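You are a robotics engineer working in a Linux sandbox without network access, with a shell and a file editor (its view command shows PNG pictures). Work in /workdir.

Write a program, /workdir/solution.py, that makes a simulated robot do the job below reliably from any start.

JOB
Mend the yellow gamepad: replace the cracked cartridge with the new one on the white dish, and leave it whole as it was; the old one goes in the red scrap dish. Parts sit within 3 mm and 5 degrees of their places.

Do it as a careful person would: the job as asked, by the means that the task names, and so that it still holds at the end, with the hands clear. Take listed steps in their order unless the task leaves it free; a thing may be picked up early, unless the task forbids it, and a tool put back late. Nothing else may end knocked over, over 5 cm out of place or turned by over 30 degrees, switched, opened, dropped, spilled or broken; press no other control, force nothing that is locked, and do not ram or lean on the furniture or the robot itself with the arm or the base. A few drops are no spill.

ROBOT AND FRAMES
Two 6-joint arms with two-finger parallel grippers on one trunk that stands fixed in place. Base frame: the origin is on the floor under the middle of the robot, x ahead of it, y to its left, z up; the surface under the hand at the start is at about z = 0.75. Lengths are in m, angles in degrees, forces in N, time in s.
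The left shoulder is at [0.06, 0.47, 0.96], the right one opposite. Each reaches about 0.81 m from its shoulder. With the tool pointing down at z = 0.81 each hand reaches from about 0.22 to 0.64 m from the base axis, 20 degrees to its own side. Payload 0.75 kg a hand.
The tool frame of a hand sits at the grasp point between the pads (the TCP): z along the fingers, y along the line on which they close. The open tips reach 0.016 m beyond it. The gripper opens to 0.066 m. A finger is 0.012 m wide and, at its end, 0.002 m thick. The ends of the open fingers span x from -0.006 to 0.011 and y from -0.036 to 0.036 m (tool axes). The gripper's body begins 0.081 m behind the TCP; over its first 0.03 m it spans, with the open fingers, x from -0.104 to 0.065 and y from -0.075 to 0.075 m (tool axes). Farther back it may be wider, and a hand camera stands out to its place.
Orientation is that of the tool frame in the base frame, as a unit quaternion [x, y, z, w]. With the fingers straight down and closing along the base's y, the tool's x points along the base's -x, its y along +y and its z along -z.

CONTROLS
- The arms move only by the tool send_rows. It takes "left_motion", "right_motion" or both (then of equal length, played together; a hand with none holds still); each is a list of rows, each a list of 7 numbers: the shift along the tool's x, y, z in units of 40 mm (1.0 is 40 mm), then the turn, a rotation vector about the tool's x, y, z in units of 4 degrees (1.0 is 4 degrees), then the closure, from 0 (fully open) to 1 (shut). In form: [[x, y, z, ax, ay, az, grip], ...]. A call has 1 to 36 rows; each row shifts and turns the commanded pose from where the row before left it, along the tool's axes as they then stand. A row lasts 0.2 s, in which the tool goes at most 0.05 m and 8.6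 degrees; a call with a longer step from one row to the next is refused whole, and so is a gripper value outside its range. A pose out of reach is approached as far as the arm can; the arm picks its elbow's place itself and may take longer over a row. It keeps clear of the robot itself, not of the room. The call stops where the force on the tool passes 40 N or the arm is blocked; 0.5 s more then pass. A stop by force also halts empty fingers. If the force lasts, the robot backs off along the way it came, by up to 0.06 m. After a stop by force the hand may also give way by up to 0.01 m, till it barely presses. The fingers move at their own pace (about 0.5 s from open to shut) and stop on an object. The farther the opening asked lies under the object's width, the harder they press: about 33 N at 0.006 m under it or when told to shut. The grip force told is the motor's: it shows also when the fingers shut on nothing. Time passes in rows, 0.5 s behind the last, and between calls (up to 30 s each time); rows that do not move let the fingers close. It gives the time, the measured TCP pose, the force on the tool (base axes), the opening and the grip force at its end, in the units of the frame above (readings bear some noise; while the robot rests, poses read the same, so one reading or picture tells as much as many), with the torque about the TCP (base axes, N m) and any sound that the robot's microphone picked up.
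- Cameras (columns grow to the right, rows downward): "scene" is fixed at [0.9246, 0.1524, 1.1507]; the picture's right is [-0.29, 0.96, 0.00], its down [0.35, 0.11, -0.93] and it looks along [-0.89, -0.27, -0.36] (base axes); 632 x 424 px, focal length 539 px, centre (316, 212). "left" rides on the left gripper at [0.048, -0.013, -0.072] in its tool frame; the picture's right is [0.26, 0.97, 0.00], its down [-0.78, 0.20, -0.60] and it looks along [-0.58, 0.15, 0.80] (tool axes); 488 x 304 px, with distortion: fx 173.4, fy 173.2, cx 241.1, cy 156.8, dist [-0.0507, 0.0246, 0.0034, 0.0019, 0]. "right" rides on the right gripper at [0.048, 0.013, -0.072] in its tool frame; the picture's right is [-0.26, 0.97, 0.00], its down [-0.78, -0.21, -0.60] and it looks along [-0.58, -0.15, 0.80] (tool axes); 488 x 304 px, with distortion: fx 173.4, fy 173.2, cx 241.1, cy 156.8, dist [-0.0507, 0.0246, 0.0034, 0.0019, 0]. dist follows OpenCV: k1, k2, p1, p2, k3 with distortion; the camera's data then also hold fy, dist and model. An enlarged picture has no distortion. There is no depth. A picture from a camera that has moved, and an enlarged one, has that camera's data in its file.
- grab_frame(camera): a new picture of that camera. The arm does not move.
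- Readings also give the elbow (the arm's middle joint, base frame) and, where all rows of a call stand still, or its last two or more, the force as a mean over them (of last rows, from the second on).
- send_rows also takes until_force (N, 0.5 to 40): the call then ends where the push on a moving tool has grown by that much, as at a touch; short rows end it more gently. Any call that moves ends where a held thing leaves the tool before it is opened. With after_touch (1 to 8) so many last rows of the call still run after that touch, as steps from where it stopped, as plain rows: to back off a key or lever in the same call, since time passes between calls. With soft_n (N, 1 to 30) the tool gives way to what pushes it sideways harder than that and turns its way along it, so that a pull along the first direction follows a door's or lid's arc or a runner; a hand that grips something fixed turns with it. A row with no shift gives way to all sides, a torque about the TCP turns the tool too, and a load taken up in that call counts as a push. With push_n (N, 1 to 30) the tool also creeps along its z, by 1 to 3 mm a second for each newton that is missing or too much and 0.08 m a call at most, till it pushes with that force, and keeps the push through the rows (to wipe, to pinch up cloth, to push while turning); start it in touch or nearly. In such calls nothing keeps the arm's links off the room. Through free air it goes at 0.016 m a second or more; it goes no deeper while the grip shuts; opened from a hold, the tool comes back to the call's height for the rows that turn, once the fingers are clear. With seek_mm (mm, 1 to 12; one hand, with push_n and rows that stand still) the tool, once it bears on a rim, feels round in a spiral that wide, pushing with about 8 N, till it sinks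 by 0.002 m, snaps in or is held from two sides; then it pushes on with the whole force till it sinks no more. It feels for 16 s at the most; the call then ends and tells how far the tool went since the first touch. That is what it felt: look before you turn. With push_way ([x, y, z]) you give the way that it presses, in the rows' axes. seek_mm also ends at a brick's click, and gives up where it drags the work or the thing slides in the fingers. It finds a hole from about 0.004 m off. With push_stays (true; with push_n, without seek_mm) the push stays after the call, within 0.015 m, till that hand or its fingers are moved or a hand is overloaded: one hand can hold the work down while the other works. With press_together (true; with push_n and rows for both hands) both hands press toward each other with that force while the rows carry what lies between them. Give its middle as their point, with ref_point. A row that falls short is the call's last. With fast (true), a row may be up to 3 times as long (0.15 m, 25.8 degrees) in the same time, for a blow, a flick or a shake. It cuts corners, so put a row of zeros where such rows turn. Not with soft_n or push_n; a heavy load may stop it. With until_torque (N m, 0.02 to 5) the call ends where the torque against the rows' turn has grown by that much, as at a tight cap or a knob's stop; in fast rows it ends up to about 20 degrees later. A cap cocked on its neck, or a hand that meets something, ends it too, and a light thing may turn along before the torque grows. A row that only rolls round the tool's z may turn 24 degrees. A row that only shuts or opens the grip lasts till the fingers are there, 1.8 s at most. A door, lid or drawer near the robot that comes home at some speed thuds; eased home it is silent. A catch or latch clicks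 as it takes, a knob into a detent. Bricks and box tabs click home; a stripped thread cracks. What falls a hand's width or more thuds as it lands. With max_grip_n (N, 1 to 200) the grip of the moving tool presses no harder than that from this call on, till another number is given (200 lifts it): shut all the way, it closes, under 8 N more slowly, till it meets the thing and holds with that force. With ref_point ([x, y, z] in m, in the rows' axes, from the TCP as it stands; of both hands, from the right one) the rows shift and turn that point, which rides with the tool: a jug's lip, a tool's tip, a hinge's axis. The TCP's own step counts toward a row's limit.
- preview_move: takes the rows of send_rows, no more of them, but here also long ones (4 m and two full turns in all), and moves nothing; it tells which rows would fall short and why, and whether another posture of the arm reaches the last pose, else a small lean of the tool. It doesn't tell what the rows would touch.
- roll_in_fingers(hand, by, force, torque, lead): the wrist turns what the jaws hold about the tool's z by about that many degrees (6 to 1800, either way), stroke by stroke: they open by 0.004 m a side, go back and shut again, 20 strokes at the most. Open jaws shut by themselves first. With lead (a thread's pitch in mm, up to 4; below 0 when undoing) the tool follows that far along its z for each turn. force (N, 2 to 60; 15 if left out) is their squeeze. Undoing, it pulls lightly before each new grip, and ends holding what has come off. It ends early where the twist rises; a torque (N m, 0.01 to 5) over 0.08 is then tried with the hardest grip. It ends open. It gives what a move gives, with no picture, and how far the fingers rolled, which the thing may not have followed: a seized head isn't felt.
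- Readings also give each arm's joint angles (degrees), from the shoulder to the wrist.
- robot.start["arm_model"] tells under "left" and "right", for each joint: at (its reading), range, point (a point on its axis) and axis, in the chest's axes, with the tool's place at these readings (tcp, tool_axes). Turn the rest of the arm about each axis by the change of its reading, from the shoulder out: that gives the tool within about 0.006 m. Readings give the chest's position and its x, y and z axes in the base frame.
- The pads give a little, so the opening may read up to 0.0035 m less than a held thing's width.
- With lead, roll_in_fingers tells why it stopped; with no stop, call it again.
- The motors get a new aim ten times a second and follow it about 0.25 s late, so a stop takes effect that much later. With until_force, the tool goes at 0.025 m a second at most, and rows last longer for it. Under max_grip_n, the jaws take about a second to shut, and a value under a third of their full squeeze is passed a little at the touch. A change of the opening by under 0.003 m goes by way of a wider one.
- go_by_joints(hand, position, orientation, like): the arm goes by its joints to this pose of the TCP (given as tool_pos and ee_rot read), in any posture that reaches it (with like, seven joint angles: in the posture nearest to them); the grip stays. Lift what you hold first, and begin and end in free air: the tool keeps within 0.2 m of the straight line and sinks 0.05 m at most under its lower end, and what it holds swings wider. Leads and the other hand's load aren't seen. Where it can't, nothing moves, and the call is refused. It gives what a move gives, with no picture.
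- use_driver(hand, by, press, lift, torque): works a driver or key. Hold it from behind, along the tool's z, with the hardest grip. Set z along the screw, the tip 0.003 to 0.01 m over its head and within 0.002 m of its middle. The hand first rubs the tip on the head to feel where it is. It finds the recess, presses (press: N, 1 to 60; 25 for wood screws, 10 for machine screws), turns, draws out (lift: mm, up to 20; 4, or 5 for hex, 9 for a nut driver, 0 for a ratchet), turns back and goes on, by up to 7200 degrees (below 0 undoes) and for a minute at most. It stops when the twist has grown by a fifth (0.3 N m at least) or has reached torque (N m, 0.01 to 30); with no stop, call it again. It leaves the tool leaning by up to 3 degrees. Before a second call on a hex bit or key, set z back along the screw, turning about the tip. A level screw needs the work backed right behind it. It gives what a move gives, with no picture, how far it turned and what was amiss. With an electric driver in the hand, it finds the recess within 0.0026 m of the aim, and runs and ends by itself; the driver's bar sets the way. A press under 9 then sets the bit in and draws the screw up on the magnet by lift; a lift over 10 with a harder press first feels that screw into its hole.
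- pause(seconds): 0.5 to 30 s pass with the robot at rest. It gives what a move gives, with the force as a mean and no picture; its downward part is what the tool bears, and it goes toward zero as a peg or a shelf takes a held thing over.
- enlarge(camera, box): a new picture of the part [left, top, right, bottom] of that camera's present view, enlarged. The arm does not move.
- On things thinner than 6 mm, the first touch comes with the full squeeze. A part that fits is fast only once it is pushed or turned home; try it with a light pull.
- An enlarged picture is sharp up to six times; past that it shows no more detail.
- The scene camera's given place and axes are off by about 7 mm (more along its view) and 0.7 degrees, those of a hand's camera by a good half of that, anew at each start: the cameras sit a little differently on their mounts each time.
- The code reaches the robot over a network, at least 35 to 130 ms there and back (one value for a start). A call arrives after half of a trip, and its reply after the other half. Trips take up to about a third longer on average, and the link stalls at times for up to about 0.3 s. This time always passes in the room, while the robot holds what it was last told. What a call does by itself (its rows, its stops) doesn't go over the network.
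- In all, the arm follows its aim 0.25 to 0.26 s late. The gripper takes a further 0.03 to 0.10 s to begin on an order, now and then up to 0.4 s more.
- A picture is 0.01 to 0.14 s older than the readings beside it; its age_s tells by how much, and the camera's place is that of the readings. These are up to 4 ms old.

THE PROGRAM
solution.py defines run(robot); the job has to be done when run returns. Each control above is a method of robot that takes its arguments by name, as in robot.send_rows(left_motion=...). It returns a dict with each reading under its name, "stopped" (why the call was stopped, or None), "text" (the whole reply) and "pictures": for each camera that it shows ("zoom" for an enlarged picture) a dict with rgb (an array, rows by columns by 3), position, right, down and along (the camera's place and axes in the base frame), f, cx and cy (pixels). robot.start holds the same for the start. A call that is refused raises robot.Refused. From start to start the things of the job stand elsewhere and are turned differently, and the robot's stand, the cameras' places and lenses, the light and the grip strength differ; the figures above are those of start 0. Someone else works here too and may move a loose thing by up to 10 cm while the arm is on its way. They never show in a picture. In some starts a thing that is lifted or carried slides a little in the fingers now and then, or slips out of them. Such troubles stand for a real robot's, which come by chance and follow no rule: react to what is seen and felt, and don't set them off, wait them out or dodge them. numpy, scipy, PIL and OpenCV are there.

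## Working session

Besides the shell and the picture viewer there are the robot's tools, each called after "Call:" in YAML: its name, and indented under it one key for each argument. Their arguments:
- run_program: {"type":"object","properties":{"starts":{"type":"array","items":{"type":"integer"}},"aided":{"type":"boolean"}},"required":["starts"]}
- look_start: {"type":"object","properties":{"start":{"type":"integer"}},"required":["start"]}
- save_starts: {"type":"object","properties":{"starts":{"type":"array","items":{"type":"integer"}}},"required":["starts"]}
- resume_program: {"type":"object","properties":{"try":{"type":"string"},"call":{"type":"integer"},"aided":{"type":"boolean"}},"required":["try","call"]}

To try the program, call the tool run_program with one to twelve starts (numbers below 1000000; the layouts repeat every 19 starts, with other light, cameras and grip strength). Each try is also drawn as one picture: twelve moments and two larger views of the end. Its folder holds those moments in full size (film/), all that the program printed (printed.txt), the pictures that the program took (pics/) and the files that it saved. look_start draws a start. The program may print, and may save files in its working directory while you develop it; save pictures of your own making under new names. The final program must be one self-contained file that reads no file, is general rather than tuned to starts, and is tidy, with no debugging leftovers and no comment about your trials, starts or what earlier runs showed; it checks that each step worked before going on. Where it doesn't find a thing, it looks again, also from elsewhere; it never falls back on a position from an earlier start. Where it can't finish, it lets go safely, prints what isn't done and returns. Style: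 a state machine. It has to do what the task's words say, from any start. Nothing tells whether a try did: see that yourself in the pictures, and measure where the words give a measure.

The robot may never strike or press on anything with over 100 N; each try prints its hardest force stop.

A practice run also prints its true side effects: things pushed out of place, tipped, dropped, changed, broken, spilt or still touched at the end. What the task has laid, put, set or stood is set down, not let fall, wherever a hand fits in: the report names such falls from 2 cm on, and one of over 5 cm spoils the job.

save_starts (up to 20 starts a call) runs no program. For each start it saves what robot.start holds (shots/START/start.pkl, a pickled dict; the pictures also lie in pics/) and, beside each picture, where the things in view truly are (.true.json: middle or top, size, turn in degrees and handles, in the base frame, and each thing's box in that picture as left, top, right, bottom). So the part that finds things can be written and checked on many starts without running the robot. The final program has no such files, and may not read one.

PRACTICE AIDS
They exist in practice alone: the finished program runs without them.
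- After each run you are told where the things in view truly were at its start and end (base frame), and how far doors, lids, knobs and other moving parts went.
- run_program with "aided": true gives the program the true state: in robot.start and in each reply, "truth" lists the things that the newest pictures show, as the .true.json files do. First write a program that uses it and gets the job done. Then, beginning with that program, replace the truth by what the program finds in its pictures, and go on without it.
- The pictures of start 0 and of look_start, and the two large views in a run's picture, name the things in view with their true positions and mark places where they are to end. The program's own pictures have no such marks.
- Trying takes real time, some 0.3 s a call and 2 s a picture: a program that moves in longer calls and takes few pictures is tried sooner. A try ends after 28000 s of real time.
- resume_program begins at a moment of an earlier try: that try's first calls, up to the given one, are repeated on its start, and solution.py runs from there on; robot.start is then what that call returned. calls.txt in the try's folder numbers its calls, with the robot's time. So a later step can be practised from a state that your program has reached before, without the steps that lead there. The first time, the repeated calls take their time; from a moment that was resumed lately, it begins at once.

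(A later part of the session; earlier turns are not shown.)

View /workdir/tmp/a.png

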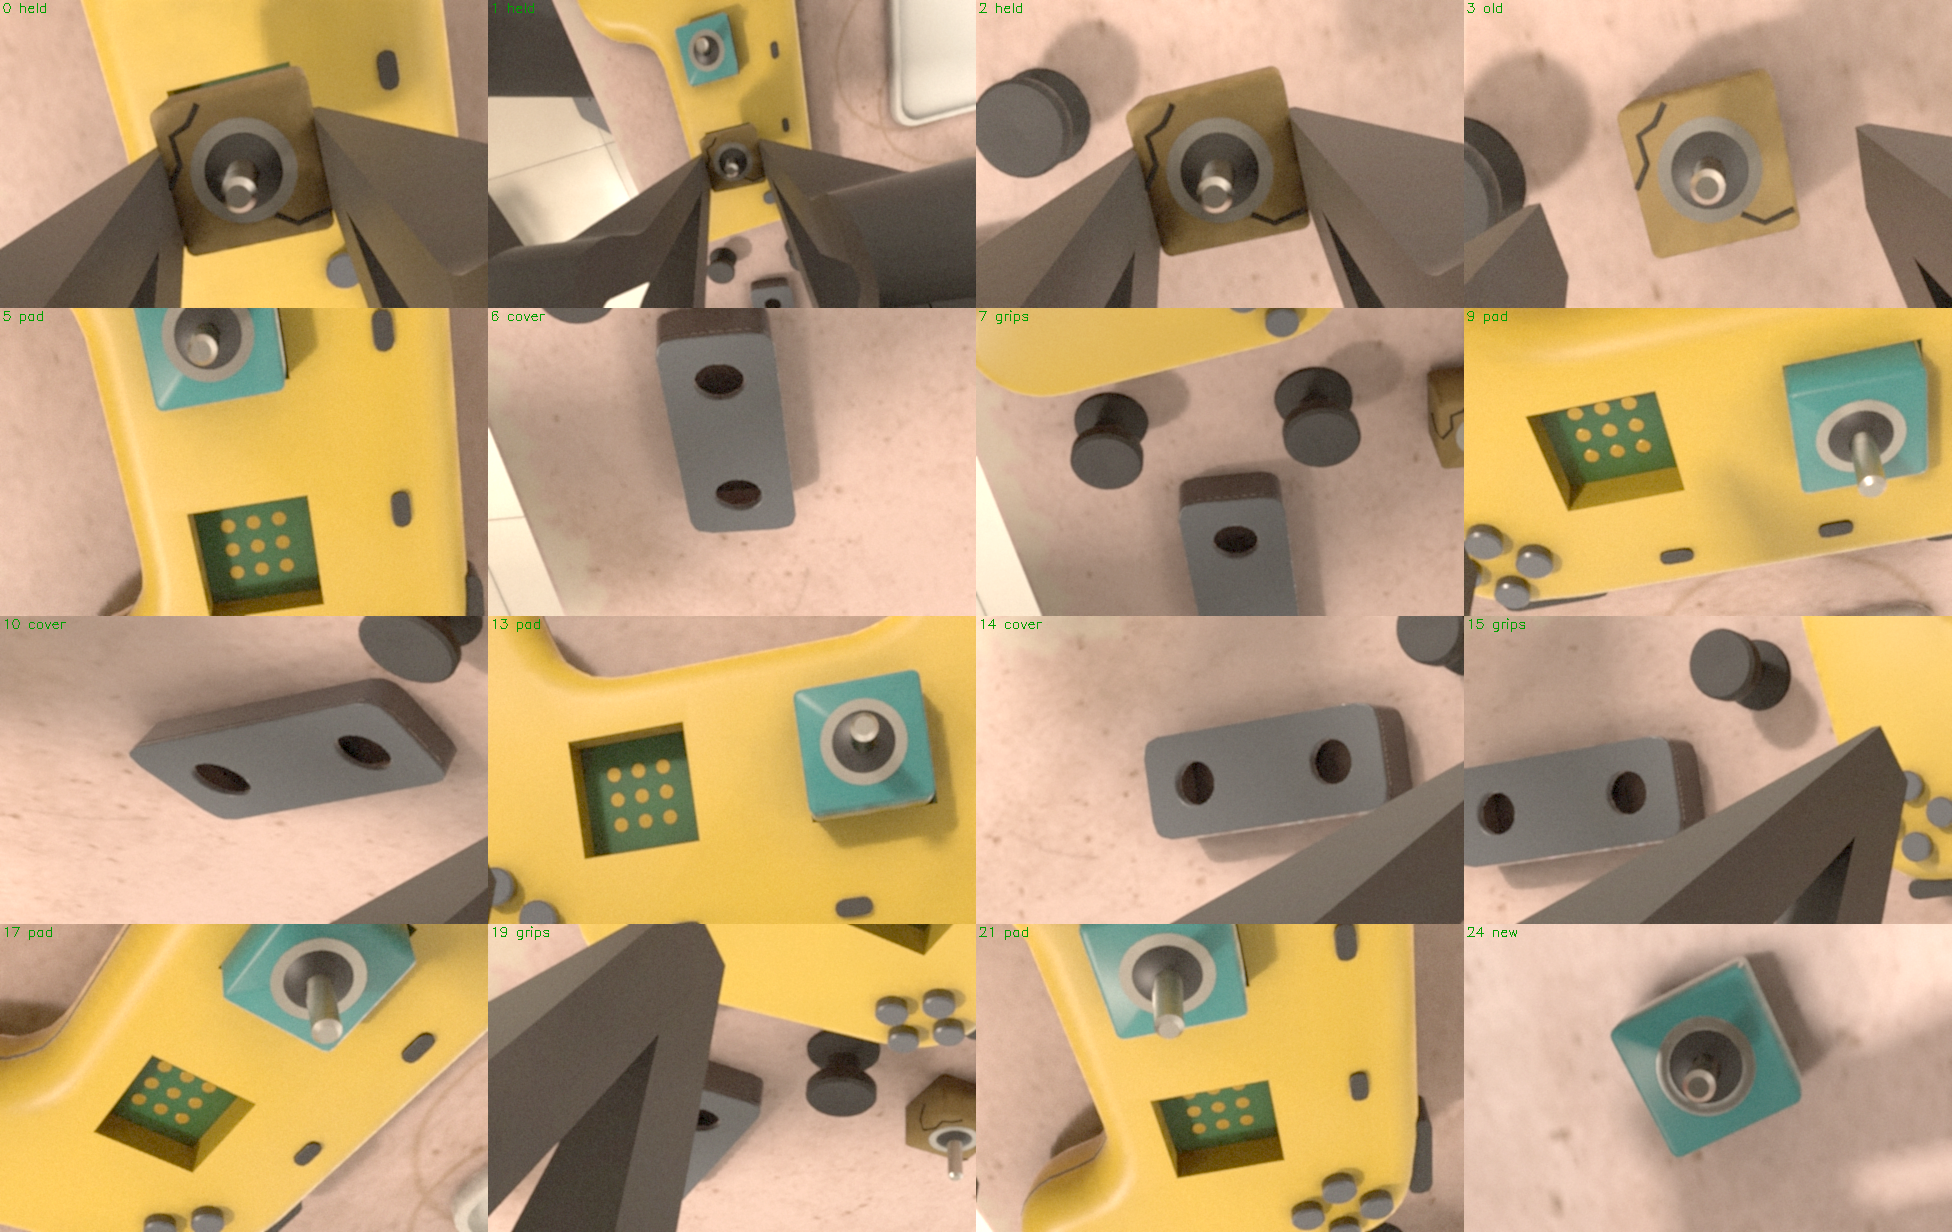

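```bash
cd /workdir && ls && cat lib.sh mk.sh && wc -l src/*.py && cat src/a_geom.py src/b_arm.py
```

```text
__pycache__
base0.py
dev.py
devfit.py
kin.py
lib.sh
mk.sh
pics
runs
shots
solution.py
src
start0
t1.py
t2.py
t3.py
t4.py
t5.py
t6.py
tile.py
tmp
vz.py
#!/bin/bash
./mk.sh src/a_geom.py src/b_arm.py src/c_fit.py src/d_shapes.py src/e_hand.py src/x_dev.py "$@"
#!/bin/bash
# usage: mk.sh part1 part2 ... -> solution.py
cat "$@" > solution.py
python -m py_compile solution.py && wc -l solution.py
   89 src/a_geom.py
  141 src/b_arm.py
  235 src/c_fit.py
   55 src/d_shapes.py
   39 src/e_hand.py
   34 src/x_dev.py
  593 total
import cv2
import numpy as np
from scipy import ndimage
from scipy.interpolate import CubicSpline

MM = 0.001
UP = np.array([0.0, 0.0, 1.0])


# ---------------------------------------------------------------- geometry

def unit(v):
    v = np.asarray(v, float)
    return v / np.maximum(np.linalg.norm(v, axis=-1, keepdims=True), 1e-12)


def rotation(vector):
    return cv2.Rodrigues(np.asarray(vector, float))[0]


def turn_of(matrix):
    """Rotation vector of a rotation matrix, exact also for tiny angles."""
    m = matrix[:3, :3]
    v = np.array([m[2, 1] - m[1, 2], m[0, 2] - m[2, 0], m[1, 0] - m[0, 1]]) / 2
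    sine, cosine = np.linalg.norm(v), (np.trace(m) - 1) / 2
    if sine < 1e-4:
        return v if cosine > 0 else cv2.Rodrigues(np.ascontiguousarray(m))[0].ravel()
    return v * np.arctan2(sine, cosine) / sine


def pose(position=(0, 0, 0), matrix=None):
    t = np.eye(4)
    t[:3, 3] = position
    if matrix is not None:
        t[:3, :3] = matrix
    return t


def flat_pose(x, y, z, yaw):
    return pose((x, y, z), rotation([0, 0, yaw]))


def inverse(t):
    return pose(-t[:3, :3].T @ t[:3, 3], t[:3, :3].T)


def apply(t, points):
    return np.asarray(points, float) @ t[:3, :3].T + t[:3, 3]


def shifted(t, shift):
    return pose(t[:3, 3] + shift, t[:3, :3])


def gap_between(a, b):
    """Shift and turn (base axes) that take pose a to pose b."""
    return np.r_[b[:3, 3] - a[:3, 3], turn_of(b[:3, :3] @ a[:3, :3].T)]


def stepped(t, step):
    return pose(t[:3, 3] + step[:3], rotation(step[3:]) @ t[:3, :3])


def yaw_of(t):
    return np.arctan2(t[1, 0], t[0, 0])


def tilt_of(t):
    return np.degrees(np.arccos(np.clip(t[2, 2], -1, 1)))


def wrapped(angle, period=2 * np.pi):
    return (angle + period / 2) % period - period / 2


def from_quaternion(q):
    q = unit(q) * (1 if q[3] >= 0 else -1)
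    return rotation(unit(q[:3]) * 2 * np.arctan2(np.linalg.norm(q[:3]), q[3]))


def to_quaternion(t):
    v = turn_of(t)
    angle = np.linalg.norm(v)
    return [*(unit(v) * np.sin(angle / 2)), np.cos(angle / 2)]


def tool_axes(heading, lean):
    """Tool pointing down, its x toward the heading, the wrist leaning away from the heading."""
    return rotation([0, 0, heading]) @ rotation([0, -lean, 0]) @ np.diag([1.0, -1.0, -1.0])


# ---------------------------------------------------------------- arms

class Trouble(Exception):
    """A step did not work out."""


class Chain:
    """Kinematics of one arm, in the base frame; angles in radians."""

    JOINTS = [0, 1, 3, 4, 5, 6]

    def __init__(self, model, chest):
        self.zero = np.radians(model["at"])[self.JOINTS]
        self.limits = np.radians(model["range"])[self.JOINTS]
        self.points = np.array(model["point"])[self.JOINTS] + chest
        self.axes = unit(np.array(model["axis"])[self.JOINTS])
        u, _, vt = np.linalg.svd(np.array(model["tool_axes"]).T)
        self.tool = pose(np.array(model["tcp"]) + chest, u @ vt)
        self.shoulder = self.points[1]
        self.hand_length = np.linalg.norm(self.points[4] - self.tool[:3, 3])

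    def forward(self, q):
        """The tool's pose and the Jacobian."""
        t, points, axes = np.eye(4), [], []
        for point, axis, angle in zip(self.points, self.axes, q - self.zero):
            points.append(apply(t, point))
            axes.append(t[:3, :3] @ axis)
            r = rotation(axis * angle)
            t = t @ pose(point - r @ point, r)
        t = t @ self.tool
        return t, np.c_[np.cross(axes, t[:3, 3] - np.array(points)), axes].T

    def solve(self, goal, q):
        """Joint angles for a pose, found from a posture near it, or None."""
        q = np.array(q)
        for _ in range(30):
            t, jacobian = self.forward(q)
            error = gap_between(t, goal)
            if np.abs(error).max() < 1e-5:
                return q
            step = np.linalg.solve(jacobian.T @ jacobian + 1e-6 * np.eye(6), jacobian.T @ error)
            q += step * min(1.0, 0.4 / np.abs(step).max())
        return None

    def stretch(self, goal):
        """Distance from the shoulder to the wrist."""
        return np.linalg.norm(goal[:3, 3] - self.hand_length * goal[:3, 2] - self.shoulder)


class Arm:
    """Moves one arm in straight lines, leading each joint by its sag and its friction."""

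    SCATTER = np.radians([0.08, 0.1, 0.12, 0.2, 0.2, 0.2])

    def __init__(self, robot, side, heard):
        self.robot, self.side, self.heard = robot, side, heard
        self.chain = Chain(robot.start["arm_model"][side], np.array(robot.start["chest position"]))
        self.sag = np.radians([0, -1.2, -0.1, 0, -0.2, 0])
        self.friction = np.radians([0.25, 0.7, 0.55, 0.25, 0.35, 0.3])
        self.doubt = np.array([np.diag([0.6 * f, 0.3 * f]) ** 2 for f in self.friction])
        self.closure = 0.0
        self.take(robot.start)
        self.command = self.chain.forward(self.q + self.sag)[0]

    def take(self, reply):
        """Notes the readings of a reply."""
        side = self.side
        self.pose = pose(reply[side + "_tool_pos"], from_quaternion(np.array(reply[side + "_ee_rot"])))
        self.gap = reply[side + "_finger_gap"]
        self.force = np.array(reply[side + "_contact_force"])
        told = np.radians(reply[side + "_joint angles"])[Chain.JOINTS]
        t, jacobian = self.chain.forward(told)
        rows = np.r_[jacobian / np.repeat([0.04 * MM, 8e-4], 3)[:, None], np.eye(6) / 5e-4]
        errors = np.r_[gap_between(t, self.pose) / np.repeat([0.04 * MM, 8e-4], 3), np.zeros(6)]
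        self.q = told + np.linalg.lstsq(rows, errors, rcond=None)[0]
        self.pose = self.chain.forward(self.q)[0]
        self.stopped = reply["stopped"]
        self.heard += [line[7:] for line in reply["text"].split("\n") if line.startswith("heard: ")]

    def send(self, commands, **options):
        """Plays commanded poses, one a row."""
        rows = []
        for goal in commands:
            way = gap_between(self.command, goal)
            count = int(max(np.linalg.norm(way[:3]) / 0.048, np.linalg.norm(way[3:]) / 0.145)) + 1
            for part in [stepped(self.command, way * (k + 1) / count) for k in range(count)]:
                step = inverse(self.command) @ part
                rows.append([*(step[:3, 3] / 0.04), *(np.degrees(turn_of(step)) / 4), self.closure])
                self.command = part
        for first in range(0, len(rows), 36):
            motion = {self.side + "_motion": np.array(rows[first:first + 36]).tolist()}
            self.take(self.robot.send_rows(**motion, **options))
            if self.stopped:
                self.command = self.chain.forward(self.q + self.sag)[0]
                return

    def align(self):
        """Makes the commanded pose known exactly; for free air."""
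        goal = self.chain.forward(self.q + self.sag)[0]
        self.take(self.robot.go_by_joints(hand=self.side, position=goal[:3, 3].tolist(),
                                          orientation=[float(v) for v in to_quaternion(goal)]))
        self.command = goal

    def line(self, goal, speed):
        """Joint angles along the straight line to a pose, one set a row."""
        way = gap_between(self.pose, goal)
        count = int(max(1, np.ceil(np.linalg.norm(way[:3]) / (0.2 * speed)), np.ceil(np.linalg.norm(way[3:]) / 0.1)))
        path = [self.q]
        for k in range(1, count + 1):
            q = self.chain.solve(stepped(self.pose, way * k / count), path[-1])
            if q is None:
                raise Trouble("a pose is out of the %s arm's reach" % self.side)
            path.append(q)

    def play(self, path, **options):
        """Follows joint angles, each joint led by its friction; at the end the lead is taken off."""
        sense = np.clip(np.diff(path, axis=0) / np.radians(0.02), -1, 1)
        aims = [path[0] + sense[0] * self.friction, *(path[1:] + sense * self.friction)]
        self.send([self.chain.forward(q + self.sag)[0] for q in [*aims, aims[-1], path[-1]]], **options)
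        return sense[-1]

    def move(self, goal, speed=0.12, free=True):
        """Goes straight to a pose; in free air it learns sag and friction from where it comes to rest."""
        path = self.line(goal, speed)
        sense = self.play(path)
        if free and not self.stopped:
            self.learn(path, sense)

    def learn(self, path, sense):
        self.log = (np.degrees(path[-1] - path[0]), sense, np.degrees(path[-1] - self.q))
        self.doubt[:, 0, 0] += (0.4 * np.linalg.norm((path[-1] - path[0])[:3]) * self.friction) ** 2 + np.radians(0.01) ** 2
        for j, short in enumerate(path[-1] - self.q):
            if abs(sense[j]) == 1:
                row = np.array([1, sense[j]])
                gain = self.doubt[j] @ row / (row @ self.doubt[j] @ row + self.SCATTER[j] ** 2)
                self.doubt[j] -= np.outer(gain, row @ self.doubt[j])
                self.sag[j] += gain[0] * short
                self.friction[j] = max(self.friction[j] + gain[1] * short, 0.0)
```

```bash
cd /workdir && cat src/c_fit.py src/d_shapes.py src/e_hand.py
```

```text
# ---------------------------------------------------------------- fitting shapes to pictures

# What a material looks like: log brightness, red against green, yellow against blue.
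LOOKS = {
    "table": (5.7, 0.13, 0.11), "yellow": (5.6, 0.14, 0.39), "grey": (4.9, 0.00, -0.01),
    "black": (4.3, 0.04, 0.06), "teal": (5.0, -0.35, -0.13), "brown": (5.0, 0.14, 0.26),
    "metal": (5.6, 0.04, 0.07), "red": (5.0, 0.60, 0.33), "white": (6.0, 0.03, 0.06),
}
LOOK_SCATTER = np.array([0.30, 0.035, 0.035])


def looks_of(rgb):
    red, green, blue = np.moveaxis(np.asarray(rgb, np.float32), -1, 0)
    total = red + green + blue + 8
    return np.stack([np.log(total), (red - green) / total, (red + green - 2 * blue) / (2 * total)], -1)


class View:
    """A picture without distortion, and where its camera is told to be."""

    def __init__(self, picture):
        self.rgb = np.asarray(picture["rgb"], np.float32)
        self.f, self.centre = picture["f"], np.array([picture["cx"], picture["cy"]])
        u, _, vt = np.linalg.svd(np.c_[picture["right"], picture["down"], picture["along"]])
        self.told = pose(picture["position"], u @ vt)
        self.size = np.array(self.rgb.shape[1::-1])
        if "dist" in picture:
            lens = np.array([[self.f, 0, self.centre[0]], [0, picture["fy"], self.centre[1]], [0, 0, 1]])
            plain = np.array([[self.f, 0, self.centre[0]], [0, self.f, self.centre[1]], [0, 0, 1]])
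            self.rgb = cv2.undistort(self.rgb, lens, np.array(picture["dist"], float), None, plain)
        self.looks = looks_of(cv2.GaussianBlur(self.rgb, (0, 0), 0.8))

    def pixels(self, points):
        """Where points in the camera's frame show."""
        return self.centre + self.f * points[..., :2] / np.maximum(points[..., 2:], 0.005)

    def rays(self, pixels):
        flat = (np.asarray(pixels, float) - self.centre) / self.f
        return np.concatenate([flat, np.ones_like(flat[..., :1])], -1)

    def holds(self, pixels, margin=0):
        return ((pixels >= margin) & (pixels <= self.size - 1 - margin)).all(-1)


def sampled(image, pixels):
    pixels = np.asarray(pixels, np.float32)
    return cv2.remap(image, pixels[..., 0], pixels[..., 1], cv2.INTER_LINEAR, borderMode=cv2.BORDER_REPLICATE)


class Solid:
    """A convex piece of one material; trust says how much its outline counts in a fit."""

    def __init__(self, material, points, trust=1.0, on=None):
        self.material, self.points, self.trust, self.on = material, np.asarray(points) * MM, trust, on

    def outline(self, t):
        """Its outline's corners, in its own frame, for a pose t in the camera's frame."""
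        seen = apply(t, self.points)
        flat = seen[:, :2] / np.maximum(seen[:, 2:], 0.005)
        return self.points[cv2.convexHull(np.float32(flat * 1000), returnPoints=False).ravel()]


class Pillow(Solid):
    """A slab whose edges are rounded, given by the middle line of the upper rounding."""

    def __init__(self, material, line, low, high, radius, trust):
        super().__init__(material, np.c_[line, np.full(len(line), high)], trust)
        self.drop, self.radius = (high - low) * MM, radius * MM
        self.along = unit(np.roll(self.points, -1, 0) - np.roll(self.points, 1, 0))

    def outline(self, t):
        eye = inverse(t)[:3, 3]
        outward = np.cross(self.along, UP)
        centres = self.points - np.outer(((eye - self.points) * outward).sum(1) > 0, UP * self.drop)
        normals = unit(np.cross(self.along, eye - centres))
        return centres + self.radius * unit(np.cross(self.along, eye - centres - self.radius * normals))


class Edges:
    """Points on the visible outlines of one body, with the change of look expected across each."""

    def __init__(self, view, solids, t, behind=(), ahead=(), spacing=5.0):
        order = [(s, u) for group, u in (*behind, (solids, t), *ahead) for s in group]
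        first = sum(len(group) for group, _ in behind)
        labels = np.zeros(view.size[::-1], np.uint8)
        rims = []
        for k, (solid, u) in enumerate(order):
            rims.append(solid.outline(u))
            corners = np.int32(np.clip(view.pixels(apply(u, rims[-1])), -3e4, 3e4) * 16)
            cv2.fillPoly(labels, [corners], k + 1, shift=4)
            if k >= first + len(solids):
                cv2.polylines(labels, [corners], True, k + 1, 5, shift=4)
        looks = np.array([LOOKS["table"]] + [LOOKS[solid.material] for solid, _ in order])
        parts = []
        for k in range(first, first + len(solids)):
            solid, rim = order[k][0], np.r_[rims[k], rims[k][:1]]
            corners = view.pixels(apply(t, rim))
            run = np.r_[0, np.cumsum(np.linalg.norm(np.diff(corners, axis=0), axis=1))]
            if not solid.trust or not 12 < run[-1] < 2e4:
                continue
            at = np.linspace(0, run[-1], int(max(10, run[-1] / spacing)), endpoint=False)
            scaled = np.c_[rim, np.ones(len(rim))] / np.maximum(apply(t, rim)[:, 2:], 0.005)
            spots = (np.stack([np.interp((at + d) % run[-1], run, c) for c in scaled.T], 1) for d in (0, -1.5, 1.5))
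            points, before, after = (spot[:, :3] / spot[:, 3:] for spot in spots)
            pixels = view.pixels(apply(t, points))
            along = view.pixels(apply(t, after)) - view.pixels(apply(t, before))
            normals = unit(along)[:, ::-1] * (1, -1) * np.sign(cv2.contourArea(np.float32(corners), True))
            probes = np.rint(pixels[:, None] + np.array([-1.8, 1.8, 3.5])[:, None] * normals[:, None]).astype(int)
            probes = np.clip(probes, 0, view.size - 1)
            inner, outer, farther = labels[probes[..., 1], probes[..., 0]].T
            change = looks[k + 1] - (looks[outer] if solid.on is None else np.tile(LOOKS[solid.on], (len(at), 1)))
            keep = view.holds(pixels, 4) & (inner == k + 1) & (outer <= k) & (farther == outer)
            keep &= np.abs(change).any(1) & (np.linalg.norm(along, axis=1) > 2.6)
            parts.append([a[keep] for a in (points, pixels, normals, change, np.full(len(at), solid.trust),
                                            np.full(len(at), k - first), np.arange(len(at)))])
        if not parts:
            parts = [[np.zeros((0, n)) for n in (3, 2, 2, 3)] + [np.zeros(0, int)] * 3]
        self.points, self.pixels, self.normals, change, self.trust, self.solid, self.rank = map(np.concatenate, zip(*parts))
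        self.filter = change / LOOK_SCATTER ** 2 / np.sum((change / LOOK_SCATTER) ** 2, 1, keepdims=True)
        self.view = view

    def response(self, reach):
        """How much of the expected change shows at each step along the normals."""
        steps = np.arange(-reach - 2, reach + 2.1, 0.5)
        spots = self.pixels[:, None] + steps[:, None] * self.normals[:, None]
        looks = sampled(self.view.looks, spots)
        change = looks[:, :-8] - looks[:, 8:]
        share = np.einsum("nsk,nk->ns", change, self.filter)
        return steps[4:-4], np.minimum(share, 1.0 + 0.1 * share)

    def search(self, reach):
        """Offsets of the edges found along the normals, and which were found."""
        steps, share = self.response(reach)
        best = np.argmax(share * (1 - 0.3 * (steps / (reach + 1)) ** 2), 1)
        strength, offset = share[np.arange(len(best)), best], steps[best]
        near = np.arange(-3.5, 3.6, 0.5)
        along = self.normals[:, ::-1] * (1, -1)
        for _ in range(2):
            spots = self.pixels[:, None] + (offset[:, None] + near)[..., None] * self.normals[:, None]
            colours = sum(sampled(self.view.rgb, spots + d * along[:, None]) for d in (-1.2, 0, 1.2))
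            across = colours[:, :3].mean(1) - colours[:, -3:].mean(1)
            slope = np.maximum(np.einsum("nsk,nk->ns", colours[:, :-2] - colours[:, 2:], across), 0) ** 2 + 1e-9
            offset = offset + (slope * near[1:-1]).sum(1) / slope.sum(1)
        return offset, (strength > 0.3) & (np.abs(offset) < reach + 1)

    def best_shift(self, reach):
        """The shift in the picture that lays the outlines best on edges."""
        stride = max(2, reach // 14)
        grid = np.arange(-reach, reach + 1, stride)
        shifts = np.stack(np.meshgrid(grid, grid), -1).reshape(-1, 2)
        some = slice(None, None, max(1, len(self.pixels) // 160))
        looks = cv2.GaussianBlur(self.view.looks, (0, 0), stride * 0.6)
        spots = self.pixels[some, None] + shifts
        side = (1.5 + stride) * self.normals[some, None]
        share = np.einsum("nsk,nk->ns", sampled(looks, spots - side) - sampled(looks, spots + side), self.filter[some])
        score = np.sqrt(self.trust[some]) @ np.clip(share, -0.3, 0.8)
        return shifts[np.argmax(score * (1 - 0.15 * (shifts ** 2).sum(1) / reach ** 2))]


class Fit:
    """The pose of a body that lays its outlines on the edges in one or more views.

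    Each shot is (view, the camera's pose, solids, bodies behind, bodies ahead); all poses are in one frame.
    The guess counts by its spread: three shifts and three turns along the given axes, about the pivot.
    """

    def __init__(self, shots, guess, spread, reach=0.003, axes=np.eye(3), pivot=(0, 0, 0), start=None):
        self.shots, self.pivot = shots, np.asarray(pivot, float)
        frame = np.kron(np.eye(2), axes)
        self.prior = frame @ np.diag(1 / np.asarray(spread, float) ** 2) @ frame.T
        self.guess = guess @ pose(self.pivot)
        self.pose = guess if start is None else start
        view, camera = shots[0][:2]
        depth = apply(inverse(camera) @ self.pose, self.pivot)[2]
        self.scale = depth / view.f
        span = int(reach / self.scale)
        if span > 6:
            edges = self.edges(shots[0])
            if len(edges.points):
                shift = np.r_[edges.best_shift(span) * self.scale, 0]
                self.pose = shifted(self.pose, camera[:3, :3] @ shift)
        for pixels in ([min(12, span)] if span > 6 else []) + [6, 4, 3, 2]:
            self.refine(pixels)

    def edges(self, shot):
        view, camera, solids, behind, ahead = shot
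        back = inverse(camera)
        return Edges(view, solids, back @ self.pose, *([(s, back @ t) for s, t in bodies] for bodies in (behind, ahead)))

    def refine(self, reach):
        sets = []
        for shot in self.shots:
            edges = self.edges(shot)
            if len(edges.points):
                offset, found = edges.search(reach)
                sets.append((edges, shot[1], edges.pixels + offset[:, None] * edges.normals, found))
        self.sets, self.share, self.count, self.variance = sets, 0.0, 0, np.linalg.inv(self.prior)
        if not sets:
            return
        trust = np.concatenate([edges.trust for edges, *_ in sets])
        found = np.concatenate([s[3] for s in sets])
        for width in (reach * 0.6, reach * 0.4, max(0.6, reach * 0.25)):
            middle = self.pose @ pose(self.pivot)
            rows, errors = [], []
            for edges, camera, marks, _ in sets:
                points = apply(self.pose, edges.points)
                seen = apply(inverse(camera), points)
                errors.append(((marks - edges.view.pixels(seen)) * edges.normals).sum(1))
                slope = np.c_[edges.normals, -(edges.normals * seen[:, :2]).sum(1) / seen[:, 2]]
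                slope = (slope * edges.view.f / seen[:, 2:]) @ camera[:3, :3].T
                rows.append(np.c_[slope, np.cross(points - middle[:3, 3], slope)])
            rows, errors = np.concatenate(rows), np.concatenate(errors)
            weights = found * trust / (1 + (errors / width) ** 2) / 1.5 ** 2
            self.variance = np.linalg.inv((rows.T * weights) @ rows + self.prior)
            step = self.variance @ (rows.T @ (weights * errors) + self.prior @ gap_between(middle, self.guess))
            self.pose = stepped(middle, step) @ pose(-self.pivot)
        self.errors = errors - rows @ step
        self.good = found & (np.abs(self.errors) < 1.5)
        self.solid = np.concatenate([edges.solid for edges, *_ in sets])
        self.count = int(self.good.sum())
        self.share = float(trust @ self.good / trust.sum())


def ring(x, y, z, radius, count=28):
    angles = np.linspace(0, 2 * np.pi, count, endpoint=False)
    return np.c_[x + radius * np.cos(angles), y + radius * np.sin(angles), np.full(count, z)]


def oblong(x, y, z, half_x, half_y, radius):
    angles = np.linspace(0, np.pi / 2, 6)
    corner = np.c_[half_x - radius + radius * np.cos(angles), half_y - radius + radius * np.sin(angles)]
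    flat = np.concatenate([corner * signs for signs in ((1, 1), (-1, 1), (-1, -1), (1, -1))])
    return np.c_[flat + (x, y), np.full(len(flat), z)]


# ---------------------------------------------------------------- shapes (mm)

TIP = np.array([2.5, 0.0, 16.0]) * MM      # middle between the fingertips, in the tool frame
STICK = 22.0                               # either stick's distance from the gamepad's middle
PAD_TOP = 26.5
PAD_HALF = [[0, -23.9], [14, -23.8], [26.7, -24.8], [33.4, -28.5], [37.8, -38.1], [44.1, -48.9], [56, -53.4],
            [69.4, -49.5], [76.3, -36.1], [74.9, -20], [72, 0], [69.1, 18], [64.7, 30.8], [55.6, 37], [42, 39.4],
            [20, 39.9], [0, 39.8]]


def prism(material, shape, low, high, trust=1.0, on=None):
    return Solid(material, np.r_[shape + (0, 0, low), shape + (0, 0, high)], trust, on)


def finger_solids(gap):
    tip = np.array([[-4.96, -0.06, 16], [4.96, -0.06, 16], [4.96, 1.69, 16], [-4.96, 1.69, 16]])
    root = np.array([[-14.5, 2.59, -10], [11, 2.59, -10], [9.96, 13.45, -10], [-12.5, 13.45, -10]])
    wedge = np.r_[tip, tip + (root - tip) * 76 / 26]
    knee = np.array([[18, 4, -37], [18, 22, -37], [32, 5, -46], [32, 26, -46], [32, 7, -62], [32, 30, -62],
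                     [-25, 8, -62], [-25, 30, -62]])
    return [Solid("black", (points + (TIP[0] / MM, gap / MM / 2, 0)) * (1, side, 1), trust)
            for side in (1, -1) for points, trust in ((wedge, 1), (knee, 0))]


def pad_outline(count=160):
    half = np.array(PAD_HALF)
    full = np.r_[half, half[-2::-1] * (-1, 1)]
    run = np.r_[0, np.cumsum(np.linalg.norm(np.diff(full, axis=0), axis=1))]
    curve, at = CubicSpline(run, full, bc_type="periodic"), np.linspace(0, run[-1], count, endpoint=False)
    return curve(at), unit(curve(at, 1))[:, ::-1] * (1, -1)


def shell_solids():
    """The gamepad's shell and buttons: origin on the table between the sticks, x toward the four buttons."""
    outline, outward = pad_outline()
    solids = [Pillow("yellow", outline - 7.84 * outward, 12.3, PAD_TOP - 7.84, 7.84, 0.3)]
    solids += [prism("black", oblong(-51.18, 22.03, 0, *half, 0.5), PAD_TOP, 29.4) for half in ((8.88, 2.9), (2.9, 8.88))]
    solids += [prism("grey", ring(51.18 + x, 21.55 + y, 0, 3.63), PAD_TOP, 28.8)
               for x, y in ((7.51, 0), (-7.51, 0), (0, 7.51), (0, -7.51))]
    return solids + [prism("black", oblong(x, 27.76, 0, 3.22, 1.64, 1.3), PAD_TOP, 27.1) for x in (16.05, -16.05)]


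def cover_solids():
    return [Solid("grey", np.r_[oblong(0, 0, 0, 38, 14.91, 5.78), oblong(0, 0, 10.2, 38, 14.91, 5.78),
                                oblong(0, 0, 10.9, 37.3, 14.21, 5.08)])]


def grip_solids():
    return [prism("black", ring(0, 0, 0, 10.53), 0, 1.1, 0.5), prism("black", ring(0, 0, 0, 9.72), 13.6, 16.5, 0.5)]


def moved(solids, x, z):
    return [Solid(s.material, s.points / MM + (x, 0, z), s.trust, s.on) for s in solids]


# ---------------------------------------------------------------- hands

class Hand(Arm):
    """An arm with its gripper and its camera."""

    def __init__(self, robot, side, heard):
        super().__init__(robot, side, heard)
        picture = robot.start["pictures"][side]
        self.lens = picture["f"], np.array([picture["cx"], picture["cy"]]), np.array(picture["rgb"].shape[1::-1])
        self.told_mount = inverse(self.pose) @ View(picture).told
        self.mount = self.told_mount

    def open_to(self, gap, **options):
        self.closure = float(np.clip(1 - gap / 0.066, 0, 1))
        self.send([self.command], **options)

    def view(self, point, width):
        """An enlarged picture that shows so much round a point, and its camera's pose."""
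        f, centre, size = self.lens
        seen = apply(inverse(self.pose @ self.mount), point)
        half = size / 2 * np.clip(width / seen[2] * f / size[0], 1 / 6, 1)
        middle = np.clip(centre + f * seen[:2] / seen[2], half, size - half)
        box = [int(round(v)) for v in (*(middle - half), *(middle + half))]
        view = View(self.robot.enlarge(camera=self.side, box=box)["pictures"]["zoom"])
        return view, view.told @ inverse(self.told_mount) @ self.mount

    def calibrate(self):
        """Finds from the fingers' outlines how the camera truly sits on the hand."""
        shots = []
        for gap in (0.060, 0.036):
            self.open_to(gap)
            view = self.view(apply(self.pose, TIP - (0, 0, 0.006)), 0.11)[0]
            shots.append((view, self.told_mount, finger_solids(self.gap), [], []))
        fit = Fit(shots, np.eye(4), [4 * MM] * 3 + [0.005] * 3, reach=0.012, pivot=TIP)
        fit = Fit(shots, np.eye(4), [4 * MM] * 3 + [0.005] * 3, reach=0.003, pivot=TIP, start=fit.pose)
        self.mount = inverse(fit.pose) @ self.told_mount
        return fit
```

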